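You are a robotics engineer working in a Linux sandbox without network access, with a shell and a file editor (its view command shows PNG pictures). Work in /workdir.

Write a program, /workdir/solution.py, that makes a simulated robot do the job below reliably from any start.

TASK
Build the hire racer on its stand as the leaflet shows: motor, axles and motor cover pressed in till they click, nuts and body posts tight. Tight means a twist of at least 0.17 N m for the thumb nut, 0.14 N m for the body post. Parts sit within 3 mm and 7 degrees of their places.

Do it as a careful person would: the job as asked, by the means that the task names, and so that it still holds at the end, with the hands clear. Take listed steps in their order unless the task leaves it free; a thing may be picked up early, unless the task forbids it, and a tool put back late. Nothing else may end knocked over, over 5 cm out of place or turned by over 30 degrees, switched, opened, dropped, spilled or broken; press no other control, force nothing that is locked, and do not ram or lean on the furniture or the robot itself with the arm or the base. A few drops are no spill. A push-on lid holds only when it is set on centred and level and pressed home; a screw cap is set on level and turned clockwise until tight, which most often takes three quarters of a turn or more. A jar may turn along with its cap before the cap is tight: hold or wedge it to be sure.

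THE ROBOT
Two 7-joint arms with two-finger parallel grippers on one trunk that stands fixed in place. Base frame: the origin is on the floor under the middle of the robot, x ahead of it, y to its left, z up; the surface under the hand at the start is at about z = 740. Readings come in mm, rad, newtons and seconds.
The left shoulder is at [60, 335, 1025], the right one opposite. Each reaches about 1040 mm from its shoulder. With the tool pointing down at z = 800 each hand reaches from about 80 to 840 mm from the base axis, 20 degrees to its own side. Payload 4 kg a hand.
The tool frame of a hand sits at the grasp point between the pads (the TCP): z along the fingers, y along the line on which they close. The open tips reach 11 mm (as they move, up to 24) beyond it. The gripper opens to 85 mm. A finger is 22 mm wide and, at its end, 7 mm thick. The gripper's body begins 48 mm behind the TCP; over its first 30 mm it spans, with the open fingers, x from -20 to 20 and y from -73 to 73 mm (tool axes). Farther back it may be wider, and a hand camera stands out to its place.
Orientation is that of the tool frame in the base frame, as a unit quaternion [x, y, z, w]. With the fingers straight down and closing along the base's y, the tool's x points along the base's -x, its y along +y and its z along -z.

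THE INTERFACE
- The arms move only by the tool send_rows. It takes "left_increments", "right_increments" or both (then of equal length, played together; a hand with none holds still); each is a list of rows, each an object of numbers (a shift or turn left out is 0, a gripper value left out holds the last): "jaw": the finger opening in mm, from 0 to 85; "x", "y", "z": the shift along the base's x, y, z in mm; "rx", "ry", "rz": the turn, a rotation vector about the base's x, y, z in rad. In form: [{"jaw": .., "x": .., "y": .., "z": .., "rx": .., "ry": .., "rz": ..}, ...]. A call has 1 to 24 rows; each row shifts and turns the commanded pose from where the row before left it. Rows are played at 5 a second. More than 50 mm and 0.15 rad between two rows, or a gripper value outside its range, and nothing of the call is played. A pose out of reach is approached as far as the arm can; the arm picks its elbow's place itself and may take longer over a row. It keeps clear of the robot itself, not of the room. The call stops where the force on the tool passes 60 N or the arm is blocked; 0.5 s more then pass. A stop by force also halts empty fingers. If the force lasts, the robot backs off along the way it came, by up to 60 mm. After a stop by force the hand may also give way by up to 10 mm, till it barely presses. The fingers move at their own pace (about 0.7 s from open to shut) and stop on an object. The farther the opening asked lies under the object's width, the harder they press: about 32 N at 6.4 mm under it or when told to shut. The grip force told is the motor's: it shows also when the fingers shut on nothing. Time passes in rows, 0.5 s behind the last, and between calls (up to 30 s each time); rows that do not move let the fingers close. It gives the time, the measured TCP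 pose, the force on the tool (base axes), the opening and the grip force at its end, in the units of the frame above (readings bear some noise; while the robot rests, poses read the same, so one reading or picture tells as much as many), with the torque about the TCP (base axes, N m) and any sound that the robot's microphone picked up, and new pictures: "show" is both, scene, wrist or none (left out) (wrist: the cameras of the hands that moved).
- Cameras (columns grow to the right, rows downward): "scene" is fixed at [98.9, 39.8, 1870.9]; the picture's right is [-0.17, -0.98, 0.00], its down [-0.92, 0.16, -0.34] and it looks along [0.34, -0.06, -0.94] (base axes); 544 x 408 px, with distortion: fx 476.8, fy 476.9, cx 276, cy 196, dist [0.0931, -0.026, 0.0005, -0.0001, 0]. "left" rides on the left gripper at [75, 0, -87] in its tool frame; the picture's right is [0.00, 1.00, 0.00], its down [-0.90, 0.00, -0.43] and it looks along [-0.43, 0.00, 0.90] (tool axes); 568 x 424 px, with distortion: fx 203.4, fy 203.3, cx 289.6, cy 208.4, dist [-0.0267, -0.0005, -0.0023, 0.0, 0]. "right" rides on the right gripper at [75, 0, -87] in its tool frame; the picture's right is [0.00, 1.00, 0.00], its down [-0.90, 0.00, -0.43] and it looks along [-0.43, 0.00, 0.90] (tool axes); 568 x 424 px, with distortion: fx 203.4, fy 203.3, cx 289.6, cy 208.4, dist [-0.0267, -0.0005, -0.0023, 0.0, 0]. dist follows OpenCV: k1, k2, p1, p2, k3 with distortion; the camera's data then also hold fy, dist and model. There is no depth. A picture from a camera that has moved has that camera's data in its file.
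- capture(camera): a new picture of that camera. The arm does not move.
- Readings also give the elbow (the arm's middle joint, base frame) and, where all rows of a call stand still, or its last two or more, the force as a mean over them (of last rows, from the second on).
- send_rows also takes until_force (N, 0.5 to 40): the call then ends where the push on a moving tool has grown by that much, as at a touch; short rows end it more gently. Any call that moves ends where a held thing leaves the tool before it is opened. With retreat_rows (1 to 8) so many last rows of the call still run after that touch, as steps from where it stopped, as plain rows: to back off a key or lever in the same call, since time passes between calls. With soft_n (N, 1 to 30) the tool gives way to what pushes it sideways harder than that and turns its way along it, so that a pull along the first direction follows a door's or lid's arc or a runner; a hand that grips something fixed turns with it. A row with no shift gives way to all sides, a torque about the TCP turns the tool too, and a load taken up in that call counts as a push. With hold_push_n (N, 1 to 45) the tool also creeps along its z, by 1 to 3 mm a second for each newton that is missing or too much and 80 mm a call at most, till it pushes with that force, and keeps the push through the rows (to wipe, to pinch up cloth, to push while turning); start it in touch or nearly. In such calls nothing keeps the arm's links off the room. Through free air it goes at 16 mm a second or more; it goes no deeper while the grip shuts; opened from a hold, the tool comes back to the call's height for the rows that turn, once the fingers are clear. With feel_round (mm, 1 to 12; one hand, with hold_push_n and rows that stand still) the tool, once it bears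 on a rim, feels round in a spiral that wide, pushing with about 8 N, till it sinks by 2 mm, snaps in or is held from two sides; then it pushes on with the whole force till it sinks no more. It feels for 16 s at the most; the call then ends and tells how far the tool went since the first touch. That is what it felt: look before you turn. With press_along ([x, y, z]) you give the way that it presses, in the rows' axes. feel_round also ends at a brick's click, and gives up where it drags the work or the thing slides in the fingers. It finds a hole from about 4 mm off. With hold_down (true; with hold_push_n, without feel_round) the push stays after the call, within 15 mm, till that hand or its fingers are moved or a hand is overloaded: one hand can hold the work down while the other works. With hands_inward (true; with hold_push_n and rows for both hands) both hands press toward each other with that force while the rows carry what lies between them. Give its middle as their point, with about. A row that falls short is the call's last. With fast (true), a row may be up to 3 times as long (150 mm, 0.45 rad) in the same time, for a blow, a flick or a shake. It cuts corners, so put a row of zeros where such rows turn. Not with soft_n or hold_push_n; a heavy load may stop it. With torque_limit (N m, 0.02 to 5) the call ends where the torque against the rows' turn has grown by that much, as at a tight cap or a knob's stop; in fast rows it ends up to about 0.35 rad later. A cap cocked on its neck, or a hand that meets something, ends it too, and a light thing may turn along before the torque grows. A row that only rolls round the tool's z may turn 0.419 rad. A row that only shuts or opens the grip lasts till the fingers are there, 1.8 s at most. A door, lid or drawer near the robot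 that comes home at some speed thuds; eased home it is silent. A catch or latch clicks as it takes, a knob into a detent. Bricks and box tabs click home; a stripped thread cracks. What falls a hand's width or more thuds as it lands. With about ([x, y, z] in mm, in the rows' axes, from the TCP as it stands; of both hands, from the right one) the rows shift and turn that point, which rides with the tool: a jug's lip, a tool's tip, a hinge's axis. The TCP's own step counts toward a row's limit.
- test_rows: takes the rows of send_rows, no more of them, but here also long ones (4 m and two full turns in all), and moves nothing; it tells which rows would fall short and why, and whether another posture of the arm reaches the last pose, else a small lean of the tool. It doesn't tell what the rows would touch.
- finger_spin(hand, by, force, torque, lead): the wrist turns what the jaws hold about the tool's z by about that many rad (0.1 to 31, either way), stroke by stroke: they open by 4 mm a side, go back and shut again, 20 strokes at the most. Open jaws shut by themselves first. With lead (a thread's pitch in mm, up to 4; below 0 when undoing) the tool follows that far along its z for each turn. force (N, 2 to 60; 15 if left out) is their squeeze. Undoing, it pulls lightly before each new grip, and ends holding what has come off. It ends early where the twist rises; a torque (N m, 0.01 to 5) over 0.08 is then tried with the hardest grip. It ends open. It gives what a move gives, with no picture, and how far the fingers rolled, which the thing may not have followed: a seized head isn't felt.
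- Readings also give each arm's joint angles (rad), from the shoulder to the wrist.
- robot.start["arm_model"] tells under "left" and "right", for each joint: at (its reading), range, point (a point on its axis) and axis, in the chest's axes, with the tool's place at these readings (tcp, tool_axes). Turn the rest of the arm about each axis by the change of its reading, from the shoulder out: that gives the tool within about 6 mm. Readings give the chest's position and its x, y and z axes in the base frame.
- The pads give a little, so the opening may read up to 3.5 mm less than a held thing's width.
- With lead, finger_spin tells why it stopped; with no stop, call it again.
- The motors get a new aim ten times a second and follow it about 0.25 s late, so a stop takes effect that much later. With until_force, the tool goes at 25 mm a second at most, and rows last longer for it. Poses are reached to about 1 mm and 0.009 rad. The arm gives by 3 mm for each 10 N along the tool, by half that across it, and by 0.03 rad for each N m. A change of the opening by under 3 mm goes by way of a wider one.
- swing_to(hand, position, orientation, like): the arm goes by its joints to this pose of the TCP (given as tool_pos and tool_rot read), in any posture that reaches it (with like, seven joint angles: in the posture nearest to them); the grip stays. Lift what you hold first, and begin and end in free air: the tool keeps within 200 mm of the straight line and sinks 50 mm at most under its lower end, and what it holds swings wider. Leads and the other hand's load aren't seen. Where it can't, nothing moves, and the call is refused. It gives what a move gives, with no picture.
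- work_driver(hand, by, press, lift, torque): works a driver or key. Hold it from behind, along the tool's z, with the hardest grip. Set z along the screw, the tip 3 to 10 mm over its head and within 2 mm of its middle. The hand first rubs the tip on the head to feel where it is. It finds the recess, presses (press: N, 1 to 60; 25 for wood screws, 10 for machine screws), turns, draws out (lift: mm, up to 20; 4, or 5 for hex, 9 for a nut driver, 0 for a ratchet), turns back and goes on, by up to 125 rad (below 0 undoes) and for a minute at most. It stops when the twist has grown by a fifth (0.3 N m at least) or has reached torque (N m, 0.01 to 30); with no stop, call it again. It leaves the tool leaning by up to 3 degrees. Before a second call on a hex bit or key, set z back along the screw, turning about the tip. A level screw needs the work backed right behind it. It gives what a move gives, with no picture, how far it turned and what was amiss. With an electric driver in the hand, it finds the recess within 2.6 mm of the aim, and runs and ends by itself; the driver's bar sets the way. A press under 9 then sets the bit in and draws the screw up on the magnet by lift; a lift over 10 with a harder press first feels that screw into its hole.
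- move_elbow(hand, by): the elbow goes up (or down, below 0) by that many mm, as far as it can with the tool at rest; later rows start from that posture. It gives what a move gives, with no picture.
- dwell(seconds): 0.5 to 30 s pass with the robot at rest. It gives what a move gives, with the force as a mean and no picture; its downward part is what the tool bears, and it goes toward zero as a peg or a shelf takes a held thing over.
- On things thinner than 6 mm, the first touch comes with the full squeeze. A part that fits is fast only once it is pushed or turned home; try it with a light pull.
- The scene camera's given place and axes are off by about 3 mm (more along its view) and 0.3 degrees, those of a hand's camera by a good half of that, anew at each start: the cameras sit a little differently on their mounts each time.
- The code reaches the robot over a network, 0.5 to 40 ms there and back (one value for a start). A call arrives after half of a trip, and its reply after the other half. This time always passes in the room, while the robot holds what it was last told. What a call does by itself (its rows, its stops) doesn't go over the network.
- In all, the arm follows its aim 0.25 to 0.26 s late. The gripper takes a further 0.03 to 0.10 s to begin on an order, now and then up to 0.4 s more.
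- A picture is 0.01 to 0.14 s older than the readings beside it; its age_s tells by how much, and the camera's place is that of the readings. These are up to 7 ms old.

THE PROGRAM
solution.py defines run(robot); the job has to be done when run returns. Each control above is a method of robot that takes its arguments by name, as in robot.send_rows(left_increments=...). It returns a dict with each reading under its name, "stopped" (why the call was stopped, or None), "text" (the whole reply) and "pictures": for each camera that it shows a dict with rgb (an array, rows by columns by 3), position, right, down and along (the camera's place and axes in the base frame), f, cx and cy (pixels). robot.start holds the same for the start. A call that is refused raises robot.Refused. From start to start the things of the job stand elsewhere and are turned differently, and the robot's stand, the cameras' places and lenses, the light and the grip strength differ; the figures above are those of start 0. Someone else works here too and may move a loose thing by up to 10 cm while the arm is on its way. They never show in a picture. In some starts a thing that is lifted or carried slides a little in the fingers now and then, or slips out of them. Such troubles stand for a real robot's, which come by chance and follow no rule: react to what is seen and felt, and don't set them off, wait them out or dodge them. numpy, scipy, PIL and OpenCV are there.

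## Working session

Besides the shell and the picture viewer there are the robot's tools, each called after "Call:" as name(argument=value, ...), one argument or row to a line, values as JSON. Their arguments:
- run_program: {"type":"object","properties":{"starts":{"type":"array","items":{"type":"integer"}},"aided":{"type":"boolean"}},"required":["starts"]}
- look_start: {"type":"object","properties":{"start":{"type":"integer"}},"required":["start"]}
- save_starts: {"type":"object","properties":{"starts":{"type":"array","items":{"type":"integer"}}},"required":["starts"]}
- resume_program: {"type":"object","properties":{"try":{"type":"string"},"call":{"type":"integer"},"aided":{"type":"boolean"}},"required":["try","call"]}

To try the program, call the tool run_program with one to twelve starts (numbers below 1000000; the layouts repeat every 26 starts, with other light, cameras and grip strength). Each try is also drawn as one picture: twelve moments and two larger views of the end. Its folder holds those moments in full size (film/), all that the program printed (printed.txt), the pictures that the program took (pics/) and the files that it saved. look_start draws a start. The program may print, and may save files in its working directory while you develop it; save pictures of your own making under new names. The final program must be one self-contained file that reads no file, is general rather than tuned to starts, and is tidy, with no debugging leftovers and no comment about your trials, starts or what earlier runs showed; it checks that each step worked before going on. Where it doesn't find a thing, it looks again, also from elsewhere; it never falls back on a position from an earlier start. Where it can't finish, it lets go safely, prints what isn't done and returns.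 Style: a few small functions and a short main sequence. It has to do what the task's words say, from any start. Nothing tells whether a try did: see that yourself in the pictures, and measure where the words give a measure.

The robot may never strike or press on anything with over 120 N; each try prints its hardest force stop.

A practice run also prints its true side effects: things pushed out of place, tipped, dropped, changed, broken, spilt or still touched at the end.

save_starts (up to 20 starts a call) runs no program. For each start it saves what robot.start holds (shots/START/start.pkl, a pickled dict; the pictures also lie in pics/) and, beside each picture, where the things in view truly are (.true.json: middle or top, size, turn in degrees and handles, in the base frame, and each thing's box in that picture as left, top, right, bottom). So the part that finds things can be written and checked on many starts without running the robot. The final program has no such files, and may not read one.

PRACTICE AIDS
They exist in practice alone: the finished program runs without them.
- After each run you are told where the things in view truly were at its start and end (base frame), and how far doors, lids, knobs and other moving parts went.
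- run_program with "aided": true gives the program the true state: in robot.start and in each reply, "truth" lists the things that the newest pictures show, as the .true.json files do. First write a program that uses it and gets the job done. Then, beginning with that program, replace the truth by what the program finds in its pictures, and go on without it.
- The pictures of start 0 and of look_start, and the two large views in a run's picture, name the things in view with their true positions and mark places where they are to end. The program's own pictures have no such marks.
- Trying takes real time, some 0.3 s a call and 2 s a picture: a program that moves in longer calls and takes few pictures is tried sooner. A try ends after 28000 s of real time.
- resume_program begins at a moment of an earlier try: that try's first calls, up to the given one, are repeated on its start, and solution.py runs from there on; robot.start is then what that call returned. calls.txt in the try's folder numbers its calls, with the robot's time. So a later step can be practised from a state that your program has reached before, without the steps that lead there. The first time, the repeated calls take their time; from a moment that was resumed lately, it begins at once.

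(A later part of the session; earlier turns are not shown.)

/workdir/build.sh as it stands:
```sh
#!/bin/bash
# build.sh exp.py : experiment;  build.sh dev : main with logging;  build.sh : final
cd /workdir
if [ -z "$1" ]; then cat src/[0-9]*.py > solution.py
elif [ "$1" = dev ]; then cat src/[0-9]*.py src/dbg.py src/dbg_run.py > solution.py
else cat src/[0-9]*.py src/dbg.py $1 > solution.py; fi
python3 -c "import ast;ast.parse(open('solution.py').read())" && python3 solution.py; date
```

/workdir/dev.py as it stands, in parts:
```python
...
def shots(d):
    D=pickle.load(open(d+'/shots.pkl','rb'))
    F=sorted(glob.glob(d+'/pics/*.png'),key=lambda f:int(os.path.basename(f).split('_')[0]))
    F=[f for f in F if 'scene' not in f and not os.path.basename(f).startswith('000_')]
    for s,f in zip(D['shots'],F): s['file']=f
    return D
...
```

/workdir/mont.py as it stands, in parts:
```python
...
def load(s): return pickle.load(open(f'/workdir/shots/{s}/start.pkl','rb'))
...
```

```bash
cd /workdir && cat > /tmp/y.py <<'EOF'
import pickle,sys,numpy as np
for s in (211,118,117,65):
    S=pickle.load(open(f'runs/027_start{s}/shots.pkl','rb'))['shots']
    print('==',s)
    last={}
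    for v in S:
        T=v['truth']; T=T.get('things',[]) if isinstance(T,dict) else T
        for t in T:
            if t['name'] in('thumb nut','body post') and t['centre'][2]>800:
                k=(t['name'],round(t['centre'][0]/20))
                if last.get(k)!=(t['yaw'],t['centre'][2]):
                    last[k]=(t['yaw'],t['centre'][2]); print(v['tag'],v['call'],t['name'],t['centre'],t['yaw'])
EOF
python3 /tmp/y.py | grep -E "==|^(3|4|5|6|7|8|9|10|11|12|13) " | awk '{print}' | cut -c1-90 | grep -vE "8[2-9][0-9]\.[0-9]\] .*xx" | head -90
```

```text
== 211
3 thumb nut 175 thumb nut [629.0, -2.0, 841.0] 174.0
3 thumb nut 198 thumb nut [630.0, -1.0, 811.0] 5.0
4 thumb nut 231 thumb nut [629.0, -1.0, 809.0] -134.0
5 thumb nut 265 thumb nut [629.0, -1.0, 809.0] -133.0
5 thumb nut 265 thumb nut [510.0, 0.0, 809.0] -51.0
6 thumb nut 282 thumb nut [630.0, 0.0, 809.0] 133.0
7 thumb nut 301 thumb nut [629.0, -1.0, 809.0] 132.0
7 thumb nut 301 thumb nut [510.0, 0.0, 809.0] -53.0
9 body post 355 body post [548.0, -173.0, 801.0] 54.0
9 body post 386 body post [541.0, 197.0, 854.0] 4.0
9 body post 409 body post [541.0, 198.0, 825.0] 115.0
10 body post 439 body post [540.0, 198.0, 824.0] -7.0
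11 body post 492 body post [601.0, 197.0, 854.0] 24.0
11 body post 513 body post [601.0, 198.0, 825.0] 154.0
12 body post 547 thumb nut [629.0, 0.0, 809.0] 133.0
12 body post 547 body post [600.0, 198.0, 824.0] 14.0
== 118
3 thumb nut 217 thumb nut [680.0, -150.0, 843.0] -22.0
3 thumb nut 240 thumb nut [680.0, -150.0, 811.0] 174.0
4 thumb nut 269 thumb nut [679.0, -150.0, 809.0] 27.0
5 thumb nut 305 thumb nut [560.0, -150.0, 809.0] -101.0
9 body post 407 body post [591.0, 47.0, 854.0] -40.0
9 body post 430 body post [591.0, 48.0, 825.0] 95.0
10 body post 459 body post [591.0, 48.0, 824.0] -52.0
11 body post 481 body post [474.0, -49.0, 803.0] 116.0
11 body post 533 body post [649.0, 46.0, 855.0] -111.0
11 body post 556 body post [651.0, 48.0, 825.0] 20.0
12 body post 584 body post [651.0, 48.0, 824.0] -122.0
== 117
3 thumb nut 196 thumb nut [529.0, -51.0, 843.0] -123.0
3 thumb nut 223 thumb nut [529.0, -50.0, 811.0] 114.0
4 thumb nut 258 thumb nut [410.0, -50.0, 811.0] -74.0
4 thumb nut 258 thumb nut [529.0, -50.0, 809.0] -76.0
5 thumb nut 298 thumb nut [410.0, -50.0, 809.0] 10.0
6 thumb nut 314 thumb nut [529.0, -51.0, 809.0] -168.0
7 thumb nut 331 thumb nut [410.0, -50.0, 809.0] 9.0
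7 thumb nut 331 thumb nut [529.0, -51.0, 809.0] -167.0
8 bumper 358 thumb nut [529.0, -51.0, 809.0] -168.0
9 body post 380 body post [439.0, 148.0, 854.0] -129.0
9 body post 403 thumb nut [529.0, -50.0, 809.0] -167.0
9 body post 403 body post [440.0, 148.0, 825.0] 6.0
10 body post 436 thumb nut [529.0, -51.0, 809.0] -168.0
10 body post 436 body post [441.0, 148.0, 824.0] -138.0
11 body post 458 body post [502.0, 146.0, 857.0] 62.0
11 body post 480 thumb nut [529.0, -50.0, 809.0] -167.0
11 body post 480 body post [501.0, 148.0, 825.0] -177.0
12 body post 511 thumb nut [529.0, -51.0, 809.0] -168.0
12 body post 511 body post [501.0, 148.0, 824.0] 52.0
== 65
3 thumb nut 214 thumb nut [529.0, -50.0, 842.0] 176.0
3 thumb nut 242 thumb nut [529.0, -51.0, 811.0] -13.0
4 thumb nut 286 thumb nut [529.0, -51.0, 809.0] -133.0
5 thumb nut 329 thumb nut [410.0, -50.0, 809.0] 11.0
6 thumb nut 347 thumb nut [529.0, -51.0, 809.0] 133.0
7 thumb nut 364 thumb nut [410.0, -50.0, 809.0] 9.0
9 body post 418 body post [441.0, 150.0, 858.0] -138.0
9 body post 441 thumb nut [410.0, -50.0, 809.0] 10.0
9 body post 441 thumb nut [529.0, -50.0, 809.0] 134.0
9 body post 441 body post [440.0, 148.0, 825.0] -1.0
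10 body post 471 thumb nut [410.0, -50.0, 809.0] 9.0
10 body post 471 thumb nut [529.0, -51.0, 809.0] 133.0
10 body post 471 body post [441.0, 148.0, 824.0] -150.0
11 body post 495 body post [502.0, 149.0, 858.0] 64.0
11 body post 517 thumb nut [410.0, -50.0, 809.0] 10.0
11 body post 517 thumb nut [529.0, -50.0, 809.0] 134.0
11 body post 517 body post [500.0, 148.0, 825.0] -178.0
12 body post 548 body post [501.0, 148.0, 824.0] 52.0
```

```bash
cd /workdir && ./build.sh && cp solution.py final_v1.py && python3 -m pyflakes solution.py 2>/dev/null; wc solution.py; grep -n "open(\|pickle\|truth" solution.py
```

```text
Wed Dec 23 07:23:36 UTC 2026
 1965 12849 98819 solution.py
```

Call:
run_program(
  starts=[300,301,302,303],
)

```text
start 300: the program ran to its end; ended at 2382 s after 1290 calls; force stops 0; side effects: none; picture: runs/028_start300/film.png
truly, at the start (base frame, mm): short battery middle [566.0, 172.0, 752.0], turned 127.0 degrees; steering servo middle [496.0, 269.0, 756.0], turned -121.0 degrees; speed controller middle [675.0, 123.0, 750.0], turned -121.0 degrees; radio receiver middle [470.0, 108.0, 748.0], turned -53.0 degrees; lap transponder middle [524.0, -216.0, 747.0], turned 27.0 degrees; battery brace middle [472.0, 5.0, 747.0], turned -139.0 degrees; foam bumper middle [747.0, 242.0, 750.0], turned -140.0 degrees; aerial tube middle [709.0, -343.0, 803.0], turned -90.0 degrees; electric motor middle [498.0, -381.0, 758.0], turned -112.0 degrees; rear axle middle [529.0, -497.0, 768.0], turned -81.0 degrees; front axle middle [462.0, -195.0, 766.0], turned 0.0 degrees; motor cover middle [604.0, -380.0, 748.0], turned -132.0 degrees; thumb nut middle [794.0, -409.0, 747.0], turned 26.0 degrees; thumb nut middle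 [784.0, -257.0, 747.0], turned -82.0 degrees; body post middle [519.0, -291.0, 771.0], turned 79.0 degrees; body post middle [643.0, -396.0, 751.0], turned -76.0 degrees
truly, at the end (base frame, mm): short battery middle [620.0, -150.0, 785.0], turned 90.0 degrees; steering servo middle [620.0, -28.0, 789.0], turned -90.0 degrees; speed controller middle [591.0, -84.0, 783.0], turned 90.0 degrees; radio receiver middle [651.0, -84.0, 781.0], turned -90.0 degrees; lap transponder middle [577.0, -38.0, 780.0], turned -90.0 degrees; battery brace middle [620.0, -149.0, 805.0], turned -180.0 degrees; foam bumper middle [747.0, 242.0, 750.0], turned -140.0 degrees; aerial tube middle [709.0, -343.0, 803.0], turned -90.0 degrees; electric motor middle [630.0, -210.0, 792.0], turned -90.0 degrees; rear axle middle [621.0, -247.0, 794.0], turned -90.0 degrees; front axle middle [451.0, -248.0, 766.0], turned -8.0 degrees; motor cover middle [621.0, -227.0, 820.0], turned -89.0 degrees; thumb nut middle [680.0, -150.0, 809.0], turned -111.0 degrees; thumb nut middle [561.0, -150.0, 809.0], turned -44.0 degrees; body post middle [519.0, -290.0, 771.0], turned 78.0 degrees; body post middle [623.0, -386.0, 771.0], turned 21.0 degrees
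the chassis doesn't show as expected; looking again
the chassis doesn't show as expected; looking again
the speed controller won't go in; trying again
the thumb nut isn't down; trying again
the thumb nut won't tighten; trying again
the fingers met something on their way down; trying again
the fingers met something on their way down; trying again
the fingers met something on their way down; trying again
the fingers met something on their way down; trying again
the fingers met something on their way down; trying again
the fingers met something on their way down; trying again
the fingers met something on their way down; trying again
the fingers met something on their way down; trying again
the front axle can't be fitted; not done: front axle, bumper, body post, aerial

start 301: the program ran to its end; ended at 1239 s after 812 calls; force stops 0; side effects: none; picture: runs/028_start301/film.png
truly, at the start (base frame, mm): short battery middle [631.0, 146.0, 752.0], turned -157.0 degrees; steering servo middle [400.0, 120.0, 756.0], turned 127.0 degrees; speed controller middle [606.0, 477.0, 750.0], turned 165.0 degrees; radio receiver middle [441.0, 420.0, 748.0], turned 145.0 degrees; lap transponder middle [628.0, 397.0, 747.0], turned -53.0 degrees; battery brace middle [581.0, 285.0, 747.0], turned 13.0 degrees; foam bumper middle [378.0, 230.0, 750.0], turned 118.0 degrees; aerial tube middle [609.0, -193.0, 803.0], turned -90.0 degrees; electric motor middle [428.0, -225.0, 758.0], turned -97.0 degrees; rear axle middle [452.0, -352.0, 768.0], turned -81.0 degrees; front axle middle [373.0, -81.0, 766.0], turned 19.0 degrees; motor cover middle [741.0, -340.0, 748.0], turned -86.0 degrees; thumb nut middle [650.0, -62.0, 747.0], turned 33.0 degrees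; thumb nut middle [679.0, 23.0, 747.0], turned 115.0 degrees; body post middle [588.0, -349.0, 779.0], turned -23.0 degrees; body post middle [642.0, -137.0, 771.0], turned -141.0 degrees
truly, at the end (base frame, mm): short battery middle [519.0, 0.0, 785.0], turned -90.0 degrees; steering servo middle [520.0, 122.0, 789.0], turned -90.0 degrees; speed controller middle [491.0, 66.0, 783.0], turned -90.0 degrees; radio receiver middle [551.0, 66.0, 781.0], turned 90.0 degrees; lap transponder middle [477.0, 112.0, 780.0], turned -90.0 degrees; battery brace middle [520.0, 0.0, 805.0], turned -1.0 degrees; foam bumper middle [520.0, 202.0, 783.0], turned 180.0 degrees; aerial tube middle [563.0, 110.0, 828.0], turned -60.0 degrees; electric motor middle [528.0, -60.0, 792.0], turned -90.0 degrees; rear axle middle [519.0, -97.0, 794.0], turned -90.0 degrees; front axle middle [520.0, 158.0, 792.0], turned 90.0 degrees; motor cover middle [519.0, -77.0, 820.0], turned -90.0 degrees; thumb nut middle [579.0, 0.0, 809.0], turned 178.0 degrees; thumb nut middle [460.0, 0.0, 809.0], turned -34.0 degrees; body post middle [550.0, 198.0, 824.0], turned -71.0 degrees; body post middle [490.0, 198.0, 824.0], turned 121.0 degrees
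the racer is built

start 302: the program ran to its end; ended at 2455 s after 1791 calls; force stops 0; side effects: none; picture: runs/028_start302/film.png
truly, at the start (base frame, mm): short battery middle [274.0, -3.0, 752.0], turned 15.0 degrees; steering servo middle [318.0, 206.0, 756.0], turned 111.0 degrees; speed controller middle [230.0, 307.0, 750.0], turned -123.0 degrees; radio receiver middle [289.0, 146.0, 748.0], turned 141.0 degrees; lap transponder middle [448.0, 95.0, 747.0], turned 107.0 degrees; battery brace middle [531.0, 14.0, 747.0], turned 71.0 degrees; foam bumper middle [576.0, 253.0, 750.0], turned 80.0 degrees; aerial tube middle [624.0, -292.0, 803.0], turned -82.0 degrees; electric motor middle [376.0, -400.0, 758.0], turned -100.0 degrees; rear axle middle [322.0, -483.0, 768.0], turned -92.0 degrees; front axle middle [270.0, -218.0, 766.0], turned 7.0 degrees; motor cover middle [452.0, -315.0, 748.0], turned 80.0 degrees; thumb nut middle [474.0, -205.0, 749.0], turned 72.0 degrees; thumb nut middle [444.0, -617.0, 747.0], turned 59.0 degrees; body post middle [267.0, -357.0, 771.0], turned 147.0 degrees; body post middle [556.0, -157.0, 771.0], turned 119.0 degrees
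truly, at the end (base frame, mm): short battery middle [421.0, -150.0, 785.0], turned -90.0 degrees; steering servo middle [421.0, -28.0, 789.0], turned -90.0 degrees; speed controller middle [392.0, -83.0, 783.0], turned 90.0 degrees; radio receiver middle [452.0, -84.0, 781.0], turned 90.0 degrees; lap transponder middle [377.0, -37.0, 780.0], turned 90.0 degrees; battery brace middle [421.0, -150.0, 805.0], turned 0.0 degrees; foam bumper middle [576.0, 253.0, 750.0], turned 80.0 degrees; aerial tube middle [622.0, -293.0, 803.0], turned -82.0 degrees; electric motor middle [429.0, -210.0, 792.0], turned -90.0 degrees; rear axle middle [420.0, -247.0, 794.0], turned -90.0 degrees; front axle middle [298.0, 101.0, 766.0], turned 135.0 degrees; motor cover middle [420.0, -227.0, 820.0], turned 90.0 degrees; thumb nut middle [480.0, -150.0, 809.0], turned -76.0 degrees; thumb nut middle [361.0, -150.0, 809.0], turned -19.0 degrees; body post middle [267.0, -357.0, 771.0], turned 147.0 degrees; body post middle [556.0, -157.0, 771.0], turned 119.0 degrees
the front axle won't go in; trying again
the front axle won't go in; trying again
the front axle slipped from the fingers; trying again
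the front axle won't go in; trying again
the front axle won't go in; trying again
the front axle won't go in; trying again
the front axle won't go in; trying again
the front axle won't go in; trying again
the front axle can't be fitted; not done: front axle, bumper, body post, aerial

start 303: the program ran to its end; ended at 1728 s after 1044 calls; force stops 0; side effects: none; picture: runs/028_start303/film.png
truly, at the start (base frame, mm): short battery middle [379.0, 577.0, 752.0], turned 108.0 degrees; steering servo middle [625.0, 307.0, 756.0], turned -127.0 degrees; speed controller middle [551.0, 326.0, 750.0], turned -124.0 degrees; radio receiver middle [450.0, 413.0, 748.0], turned 109.0 degrees; lap transponder middle [568.0, 228.0, 747.0], turned 1.0 degrees; battery brace middle [328.0, 461.0, 747.0], turned -2.0 degrees; foam bumper middle [693.0, 422.0, 750.0], turned -68.0 degrees; aerial tube middle [620.0, -69.0, 803.0], turned -105.0 degrees; electric motor middle [299.0, -146.0, 758.0], turned -89.0 degrees; rear axle middle [398.0, -262.0, 768.0], turned -93.0 degrees; front axle middle [332.0, 28.0, 766.0], turned -1.0 degrees; motor cover middle [394.0, -357.0, 748.0], turned 165.0 degrees; thumb nut middle [714.0, -288.0, 747.0], turned -54.0 degrees; thumb nut middle [431.0, -49.0, 756.0], turned -147.0 degrees; body post middle [497.0, -142.0, 771.0], turned -58.0 degrees; body post middle [449.0, -134.0, 771.0], turned -130.0 degrees
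truly, at the end (base frame, mm): short battery middle [471.0, 50.0, 785.0], turned 90.0 degrees; steering servo middle [471.0, 172.0, 789.0], turned -90.0 degrees; speed controller middle [441.0, 116.0, 783.0], turned -90.0 degrees; radio receiver middle [501.0, 116.0, 781.0], turned 90.0 degrees; lap transponder middle [428.0, 162.0, 780.0], turned -90.0 degrees; battery brace middle [471.0, 50.0, 805.0], turned 0.0 degrees; foam bumper middle [471.0, 251.0, 783.0], turned -180.0 degrees; aerial tube middle [514.0, 158.0, 828.0], turned -91.0 degrees; electric motor middle [479.0, -10.0, 792.0], turned -90.0 degrees; rear axle middle [470.0, -47.0, 794.0], turned -90.0 degrees; front axle middle [470.0, 208.0, 792.0], turned -90.0 degrees; motor cover middle [470.0, -27.0, 820.0], turned -90.0 degrees; thumb nut middle [411.0, 50.0, 809.0], turned -142.0 degrees; thumb nut middle [530.0, 50.0, 809.0], turned 95.0 degrees; body post middle [440.0, 248.0, 824.0], turned -116.0 degrees; body post middle [500.0, 248.0, 824.0], turned 174.0 degrees
the servo slipped from the fingers; trying again
the front axle slipped from the fingers; trying again
the racer is built
```

```bash
cd /workdir; ls runs/028_start300 runs/028_start300/film; ls runs/028_start300/pics | wc -l; ls runs/028_start300/pics | tail -8; head -c 1500 runs/028_start300/calls.txt; echo; tail -n 40 runs/028_start300/calls.txt | cut -c1-220
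```

```text
runs/028_start300:
calls.txt
film
film.png
pics
printed.txt
solution.py

runs/028_start300/film:
00_0s.png
01_66s.png
02_116s.png
03_205s.png
04_350s.png
05_524s.png
06_858s.png
07_1116s.png
08_1375s.png
09_1704s.png
10_1992s.png
11_2382s.png
422
960_right.json
960_right.png
971_right.json
971_right.png
982_right.json
982_right.png
993_right.json
993_right.png
1 2.5 s swing_to
2 7.7 s swing_to
3 8.4 s send_rows
4 9.4 s send_rows
5 9.4 s capture
6 11.5 s send_rows
7 12.5 s send_rows
8 12.5 s capture
9 14.4 s send_rows
10 15.4 s send_rows
11 15.4 s capture
12 17.4 s send_rows
13 18.4 s send_rows
14 18.4 s capture
15 23.6 s send_rows
16 24.3 s send_rows
17 25.2 s send_rows
18 25.3 s capture
19 27.4 s send_rows
20 28.4 s send_rows
21 28.4 s capture
22 30.2 s send_rows
23 31.2 s send_rows
24 31.2 s capture
25 33.2 s send_rows
26 34.1 s send_rows
27 34.2 s capture
28 39.4 s send_rows
29 52.9 s send_rows
30 58.0 s send_rows
31 59.0 s send_rows
32 59.0 s capture
33 61.8 s send_rows
34 62.7 s send_rows
35 62.8 s capture
36 65.9 s send_rows
37 66.9 s send_rows
38 66.9 s capture
39 69.7 s send_rows
40 70.6 s send_rows
41 70.7 s capture
42 74.0 s send_rows
43 75.0 s send_rows
44 76.0 s send_rows
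45 76.0 s capture
46 77.9 s send_rows
47 78.9 s send_rows
48 78.9 s capture
49 80.9 s send_rows
50 81.8 s send_rows
51 81.9 s capture
52 83.6 s send_rows
53 84.6 s send_rows
54 84.6 s capture
55 86.6 s send_rows
56 87.6 s send_rows
57 88.5 s send_rows
58 88.5 s capture
59 90.5 s send_rows
60 91.5 s send_rows
61 91.5 s capture
62 93.3 s send_rows
63 94.3 s send_rows
64 94.3 s capture
65 96.1 s send_rows
66 97.0 s send_rows
67 97.1 s capture
68 99.2 s send_rows
69 116.2 s send_rows
70 117.2 s send_rows
71 117.2 s capture
72 120.0 s send_rows
73 120.9 s send_rows
74 121.0 s capture
75 124.1 s send_rows
76 125.1 s send_rows
77 125.1 s capture
78 127.9 s se
1251 2305.9 s capture
1252 2306.7 s send_rows
1253 2307.5 s send_rows
1254 2308.4 s send_rows
1255 2308.4 s capture
1256 2316.8 s send_rows
1257 2317.6 s send_rows
1258 2318.3 s send_rows
1259 2320.4 s send_rows
1260 2321.5 s send_rows
1261 2322.4 s send_rows
1262 2323.8 s send_rows
1263 2332.3 s send_rows
1264 2333.2 s send_rows
1265 2333.3 s capture
1266 2334.1 s send_rows
1267 2334.9 s send_rows
1268 2335.6 s send_rows
1269 2336.6 s send_rows
1270 2336.6 s capture
1271 2344.8 s send_rows
1272 2346.1 s send_rows
1273 2347.0 s send_rows
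1274 2349.3 s send_rows
1275 2350.6 s send_rows
1276 2352.0 s send_rows
1277 2353.3 s send_rows
1278 2361.8 s send_rows
1279 2362.8 s send_rows
1280 2362.8 s capture
1281 2363.6 s send_rows
1282 2364.6 s send_rows
1283 2364.6 s capture
1284 2372.8 s send_rows
1285 2373.6 s send_rows
1286 2375.8 s send_rows
1287 2377.3 s send_rows
1288 2378.3 s send_rows
1289 2379.6 s send_rows
1290 2381.8 s send_rows
```

View /workdir/runs/028_start300/film.png

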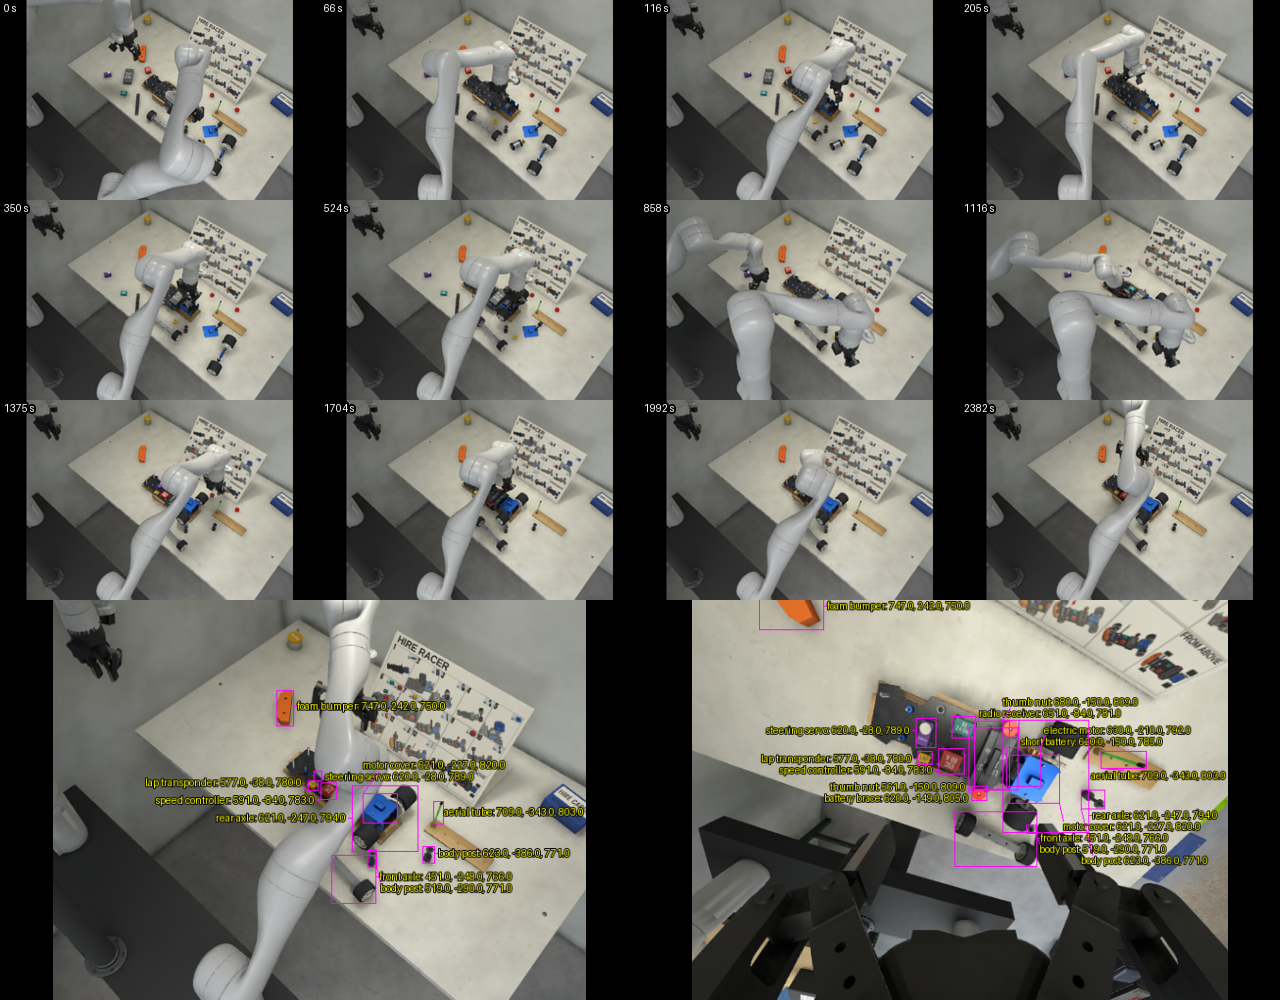

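```bash
cd /workdir && cat mont.py; cat show.py | head -30; cat runs/028_start300/pics/1280_right.json; ls runs/028_start300/pics | grep png | sed 's/.png//' | sort -n | tr '\n' ' '
```

```text
import sys, pickle, numpy as np, cv2
def montage(ims, cols):
    h=max(i.shape[0] for i in ims); w=max(i.shape[1] for i in ims)
    rows=(len(ims)+cols-1)//cols
    M=np.zeros((rows*h,cols*w,3),np.uint8)
    for k,i in enumerate(ims):
        r,c=divmod(k,cols); M[r*h:r*h+i.shape[0],c*w:c*w+i.shape[1]]=i
    return M
def save(fn,rgb): cv2.imwrite(fn,np.ascontiguousarray(rgb[...,::-1]))
def load(s): return pickle.load(open(f'/workdir/shots/{s}/start.pkl','rb'))
def K(p): return np.array([[p['f'],0,p['cx']],[0,p.get('fy',p['f']),p['cy']],[0,0,1.]])
def Rc(p): return np.array([p['right'],p['down'],p['along']],float)
def ray(p,uv):
    n=cv2.undistortPoints(np.array(uv,float).reshape(-1,1,2),K(p),np.array(p['dist'],float)).reshape(-1,2)
    return np.c_[n,np.ones(len(n))]@Rc(p)
def onz(p,uv,z):
    r=ray(p,uv); o=np.array(p['position']); return o+r*((z-o[2])/r[:,2])[:,None]
def proj(p,X):
    c=(np.array(X,float).reshape(-1,3)-p['position'])@Rc(p).T
    x,y=c[:,0]/c[:,2],c[:,1]/c[:,2]; k1,k2,p1,p2,k3=p['dist']; r2=x*x+y*y
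    d=1+k1*r2+k2*r2*r2+k3*r2**3
    return np.c_[p['f']*(x*d+2*p1*x*y+p2*(r2+2*x*x))+p['cx'],p['fy']*(y*d+p1*(r2+2*y*y)+2*p2*x*y)+p['cy']]
def tri(ps,uvs):
    A=np.zeros((3,3));b=np.zeros(3)
    for p,uv in zip(ps,uvs):
        r=ray(p,uv)[0]; r/=np.linalg.norm(r); M=np.eye(3)-np.outer(r,r); A+=M; b+=M@np.array(p['position'])
    return np.linalg.solve(A,b)
def ortho(p,x0,x1,y0,y1,z,res):
    # picture right = -y, picture up = +x
    Y,X=np.meshgrid(np.arange(y1,y0,-res),np.arange(x1,x0,-res))
    q=proj(p,np.c_[X.ravel(),Y.ravel(),np.full(X.size,z)]).reshape(*X.shape,2).astype(np.float32)
    return cv2.remap(p['rgb'],q[...,0],q[...,1],cv2.INTER_CUBIC)
def bright(im,g=.7): return (255*(im/255.)**g).astype(np.uint8)
CAM=np.array([75,0,-87.]); CR=np.array([[0,1,0],[-.9026,0,-.4305],[-.4305,0,.9026]]).T
def fixed(p,dz=-0.,dc=0.):
    q=dict(p); t,R=p['tool']; q['position']=t+Rc(p).T@CR.T@CAM+dz*np.array(p['along']); q['cx']=p['cx']+dc; q['cy']=p['cy']+dc; return q
def plane(p,O,a,b,a0,a1,b0,b1,res,grid=10):
    """view on the plane O+u*a+v*b; u right, v up; with ticks"""
    U,V=np.meshgrid(np.arange(a0,a1,res),np.arange(b1,b0,-res))
    q=proj(p,np.array(O)+U.reshape(-1,1)*np.array(a)+V.reshape(-1,1)*np.array(b)).reshape(*U.shape,2).astype(np.float32)
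    im=bright(cv2.remap(p['rgb'],q[...,0],q[...,1],cv2.INTER_CUBIC))
    return ticks(im,a0,a1,b0,b1,res,grid) if grid else im
def ticks(im,a0,a1,b0,b1,res,grid):
    im=np.ascontiguousarray(im)
    us=np.arange(np.ceil(a0/grid)*grid,a1,grid); vs=np.arange(np.ceil(b0/grid)*grid,b1,grid)
    for u in us:
        x=int(round((u-a0)/res))
        for v in vs: cv2.circle(im,(x,int(round((b1-v)/res))),1,(255,0,255) if u and v else (0,255,0),-1)
        if grid/res>30 or int(u/grid)%2==0: cv2.putText(im,f'{u:.0f}',(x-12,12),0,.4,(255,0,0),1)
    for v in vs: cv2.putText(im,f'{v:.0f}',(0,int((b1-v)/res)+4),0,.4,(255,0,0),1)
    return im
# show.py run call... : pictures with held part / chassis overlay
from dev import *
D=shots('runs/'+sys.argv[1]); ims=[]; over=os.environ.get('O','1')=='1'; box=eval(os.environ.get('B','(84,20,484,330)')); z=float(os.environ.get('Z',1.6))
for c in map(int,sys.argv[2:]):
    s=min(D['shots'],key=lambda s:abs(s['call']-c)); v=mk(s)
    scene=([(SHAPES[s['held'][0]],v.tool@s['held'][1])] if s['held'] else [])+[(CHASSIS,s['car'])]
    im=overlay(v,scene,z,box) if over else bright(cv2.resize(v.rgb[box[1]:box[3],box[0]:box[2]].clip(0,255).astype(np.uint8),None,fx=z,fy=z,interpolation=cv2.INTER_CUBIC))
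    im=np.ascontiguousarray(im); cv2.putText(im,str(s['call']),(5,20),0,.7,(255,255,0),2); ims.append(im)
n=int(os.environ.get('C',3)); ims+=[ims[0]*0]*(-len(ims)%n) if len(ims)>n else []
cv2.imwrite('v/a.png',np.vstack([np.hstack(ims[i:i+n]) for i in range(0,len(ims),n)])[...,::-1])
000_left 000_right 000_scene 006_left 009_left 013_left 016_left 021_right 024_right 028_right 031_right 039_right 042_right 046_right 049_right 054_left 057_left 061_left 064_left 069_right 072_right 076_right 079_right 085_right 088_right 092_right 095_right 100_left 104_left 107_left 110_left 115_right 119_right 122_right 125_right 131_right 134_right 137_right 141_right 147_left 150_left 153_left 157_left 162_right 165_right 170_right 176_right 188_right 191_right 194_right 201_right 207_right 213_right 221_right 233_right 238_right 243_right 249_right 257_right 260_right 265_right 268_right 271_right 276_right 281_right 284_right 287_right 295_right 303_right 311_right 318_right 325_right 332_right 340_right 347_right 354_right 361_right 369_right 379_left 382_left 385_left 389_left 393_right 396_right 399_right 402_right 408_right 411_right 414_right 418_right 422_right 425_right 429_right 432_right 435_right 440_right 448_right 461_right 464_right 467_right 471_right 474_right 477_right 480_right 486_right 489_right 494_left 497_left 500_left 504_left 507_left 510_left 514_left 522_right 528_right 540_right 544_left 547_left 553_left 558_left 571_left 583_left 597_left 609_left 621_left 633_left 646_left 659_left 672_left 687_left 696_left 699_left 704_left 708_left 718_left 722_right 725_right 730_right 736_right 747_right 751_left 754_left 760_left 766_left 775_left 780_right 783_right 788_right 793_right 806_right 810_right 814_right 821_right 827_right 834_right 837_right 842_right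 848_right 872_right 876_right 879_right 882_right 886_right 889_right 894_right 900_right 907_right 913_right 918_right 924_right 935_right 948_right 960_right 971_right 982_right 993_right 1012_right 1016_right 1019_right 1022_right 1042_right 1045_right 1048_right 1051_right 1135_right 1177_right 1193_right 1209_right 1213_right 1217_right 1221_right 1224_right 1227_right 1231_right 1234_right 1237_right 1242_right 1253_right 1258_right 1269_right 1274_right 1284_right 1288_right 1298_right 1303_right 1313_right 1317_right 1328_right 1333_right 1343_right 1346_right cat: runs/028_start300/pics/1280_right.json: No such file or directory
```

View /workdir/runs/028_start300/pics/1280_right.png

```text
The path /workdir/runs/028_start300/pics/1280_right.png does not exist. Please provide a valid path.
```

```bash
cd /workdir && cat dev.py; cat runs/028_start300/pics/1346_right.json; cat > mt.py <<'EOF'
import sys,cv2,numpy as np,os,glob
d='runs/'+sys.argv[1]+'/pics/'; ims=[]
z=float(os.environ.get('Z',0.8))
for n in sys.argv[2:]:
    f=glob.glob(d+'%03d_*.png'%int(n))[0]; im=cv2.imread(f); im=cv2.resize(im,None,fx=z,fy=z,interpolation=cv2.INTER_CUBIC); cv2.putText(im,n,(5,20),0,.7,(0,255,255),2); ims.append(im)
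n=int(os.environ.get('C',3)); ims+=[ims[0]*0]*(-len(ims)%n)
cv2.imwrite('v/a.png',np.vstack([np.hstack(ims[i:i+n]) for i in range(0,len(ims),n)]))
EOF
python3 mt.py 028_start300 1209 1213 1217 1221 1224 1227 1231 1234 1237 1242 1253 1258
```

```text
import glob,sys,pickle,time,types,os
for f in sorted(glob.glob('/workdir/src/[0-9]*.py')): exec(compile(open(f).read(),f,'exec'))
from mont import montage,save,bright
def overlay(view,scene,zoom=4,box=None,pad=12,others=[]):
    P=[]
    for k,(sh,at) in enumerate(scene):
        o=scene[:k]+scene[k+1:]+others
        i,px,n,st=visible_edges(view,sh,at,o); P.append(px)
    P=np.vstack(P)
    if box is None:
        if not len(P): return np.zeros((10,10,3),np.uint8)
        box=(*np.maximum(P.min(0)-pad,0).astype(int),*(P.max(0)+pad).astype(int))
    im=view.rgb[box[1]:box[3],box[0]:box[2]].clip(0,255).astype(np.uint8)
    if zoom>20: zoom=zoom/max(im.shape[:2])
    im=bright(cv2.resize(im,None,fx=zoom,fy=zoom,interpolation=cv2.INTER_CUBIC))
    for q in (P-box[:2]+.5)*zoom-.5: cv2.circle(im,tuple(np.round(q*16).astype(int).tolist()),12,(0,255,0),-1,cv2.LINE_AA,4)
    return im
def mk(s,d=None):
    L=s['lens']; rgb=s['rgb'] if 'rgb' in s else cv2.imread(s['file'])[...,::-1]
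    v=View(dict(rgb=rgb,f=L[0,0],fy=L[1,1],cx=L[0,2],cy=L[1,2],dist=s['dist']),s['tool'],inverse(s['tool'])@s['at'],[(gripper(round(s['width'])),s['tool'])])
    v.side=s['side']; v.t=s['t']; v.tag=s['tag']; v.width=s['width']; v.s=s; return v
def shots(d):
    D=pickle.load(open(d+'/shots.pkl','rb'))
    F=sorted(glob.glob(d+'/pics/*.png'),key=lambda f:int(os.path.basename(f).split('_')[0]))
    F=[f for f in F if 'scene' not in f and not os.path.basename(f).startswith('000_')]
    for s,f in zip(D['shots'],F): s['file']=f
    return D
def loadrun(d,pick=None):
    D=shots(d)
    return [mk(s,d) for k,s in enumerate(D['shots']) if pick is None or k in pick],D
class Fake:
    Refused=KeyError
    def __init__(self,s): self.start=pickle.load(open(f'/workdir/shots/{s}/start.pkl','rb'))
def fmt(a): return np.round(np.r_[a[:3, 3], np.degrees(Rotation.from_matrix(a[:3, :3]).as_rotvec())], 1).tolist()
PARTS={p.name:p for p in KIT}; SHAPES={p.name:p.shape for p in KIT}
np.set_printoptions(precision=2,suppress=True,linewidth=160)
{"position": [554.4, -249.0, 954.3], "right": [0.8603, -0.2063, -0.4662], "down": [-0.1756, -0.9784, 0.1091], "along": [-0.4787, -0.0119, -0.8778], "f": 203.4, "cx": 289.6, "cy": 208.4, "fy": 203.3, "dist": [-0.0267, -0.0005, -0.0023, 0.0, 0], "model": "radial", "age_s": 0.045}
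```

View /workdir/v/a.png

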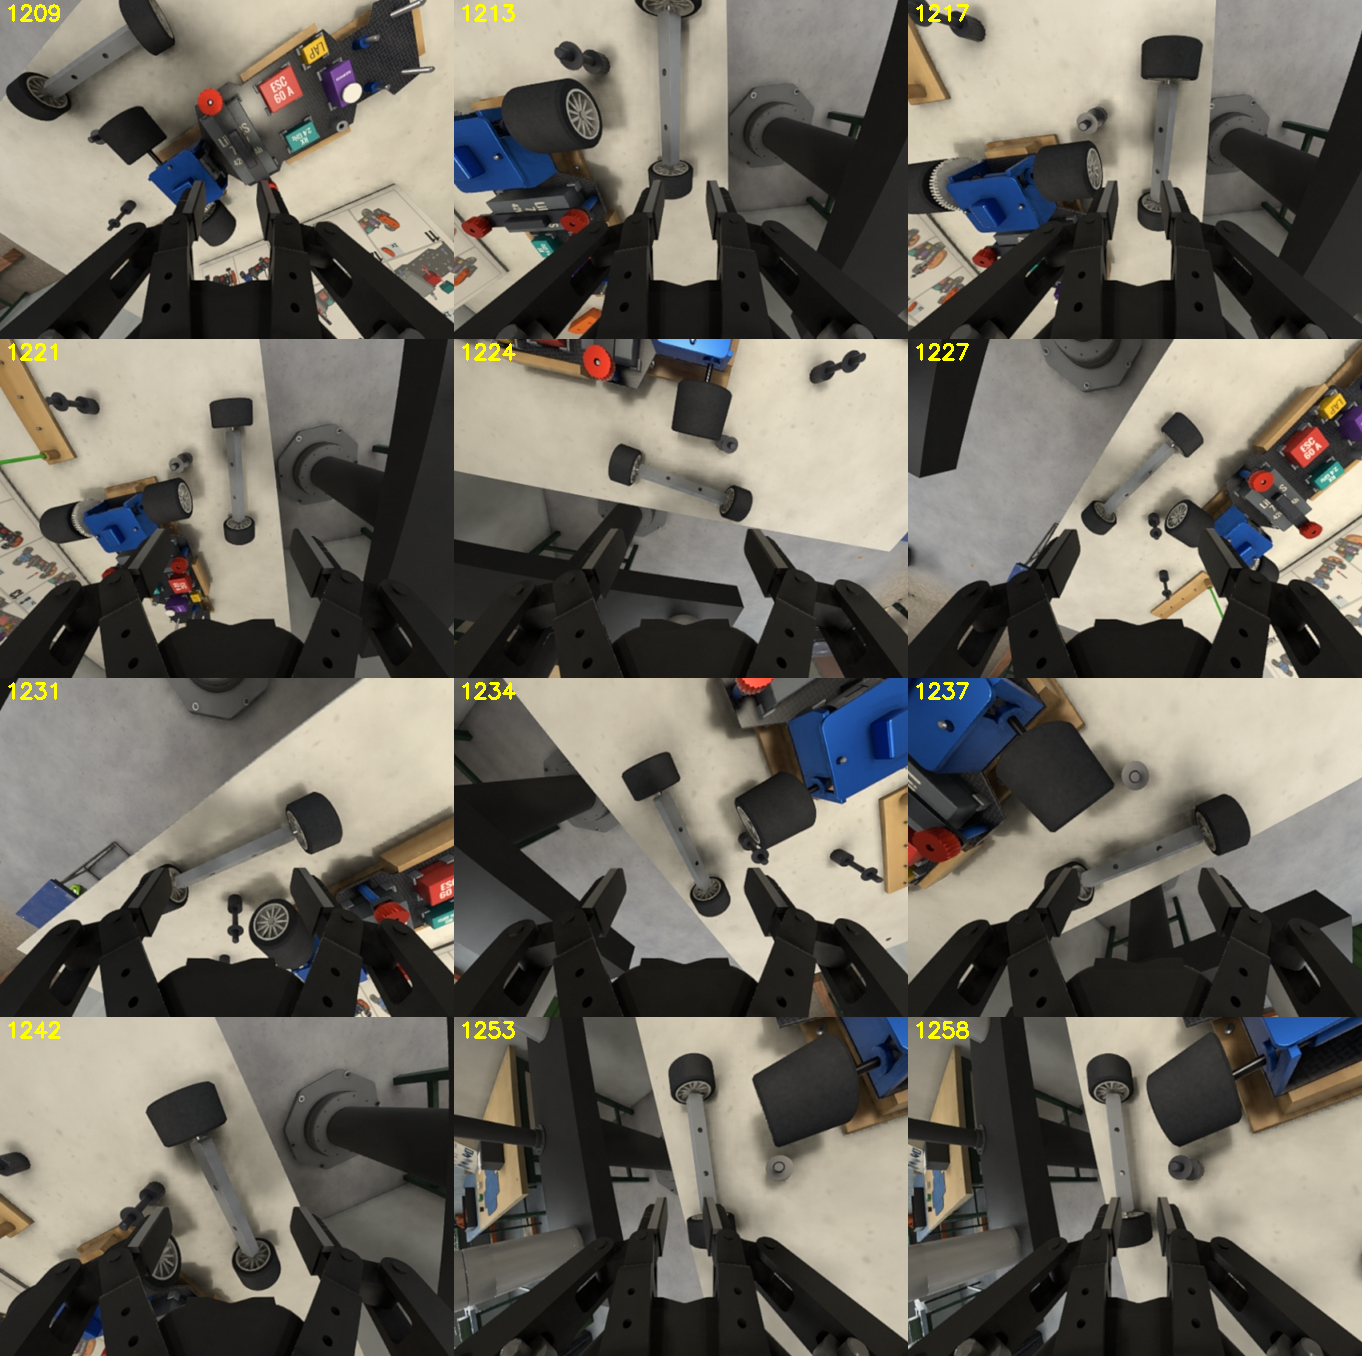

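```bash
cd /workdir && ls runs/028_start302/pics | grep png | sed 's/.png//' | sort -n | tr '\n' ' ' | tail -c 2600
```

```text
000_left 000_right 000_scene 006_left 010_left 013_left 017_left 022_right 026_right 029_right 033_right 041_right 044_right 048_right 051_right 058_left 062_left 065_left 069_left 075_right 081_right 090_right 097_right 108_right 111_right 117_right 123_right 133_right 136_right 140_right 147_right 153_right 166_right 170_right 176_right 181_right 194_right 197_right 202_right 207_right 218_right 223_right 229_right 234_right 247_right 251_right 254_right 260_right 267_right 274_right 277_right 283_right 289_right 299_right 302_right 305_right 311_right 317_right 327_right 330_right 333_right 339_right 345_right 354_right 357_right 361_right 367_right 372_right 383_right 387_right 390_right 395_right 402_right 427_right 432_right 437_right 442_right 448_right 476_right 511_right 547_right 564_right 584_right 587_right 590_right 594_right 597_right 600_right 604_right 608_right 611_right 614_right 617_right 620_right 627_right 633_right 640_right 643_right 650_right 655_right 670_right 685_right 698_right 712_right 728_right 741_right 757_right 771_right 786_right 804_right 811_right 814_right 819_right 823_right 838_right 853_right 866_right 879_right 894_right 910_right 923_right 938_right 955_right 973_right 980_right 983_right 988_right 997_left 1000_left 1003_left 1008_left 1011_left 1016_left 1019_left 1023_left 1026_left 1031_left 1035_left 1048_left 1065_left 1079_left 1092_left 1107_left 1123_left 1136_left 1151_left 1166_left 1184_left 1191_left 1194_left 1199_left 1204_left 1217_left 1232_left 1245_left 1260_left 1275_left 1289_left 1304_left 1319_left 1335_left 1352_left 1359_left 1362_left 1368_left 1373_left 1387_left 1404_left 1418_left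 1434_left 1449_left 1463_left 1477_left 1493_left 1508_left 1525_left 1532_left 1535_left 1540_left 1545_left 1558_left 1572_left 1585_left 1598_left 1613_left 1628_left 1641_left 1656_left 1672_left 1689_left 1696_left 1699_left 1705_left 1710_left 1723_left 1738_left 1751_left 1765_left 1780_left 1793_left 1808_left 1823_left 1838_left 1856_left 
```

View /workdir/runs/028_start302/film.png

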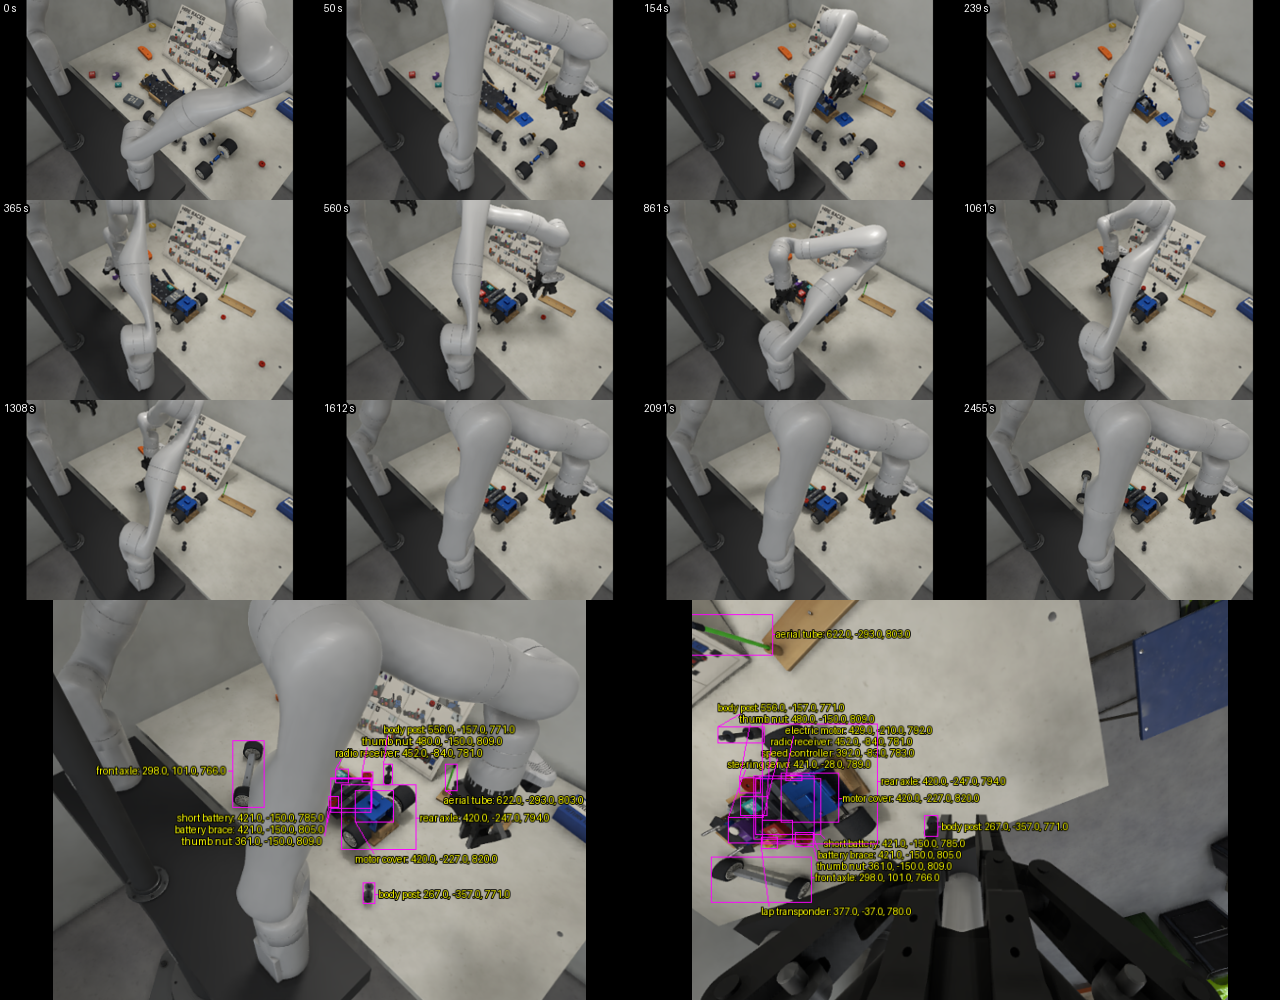

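```bash
cd /workdir && python3 mt.py 028_start302 587 590 594 608 617 627 633 640 643 650 655 670
```

```text
(no output)
```

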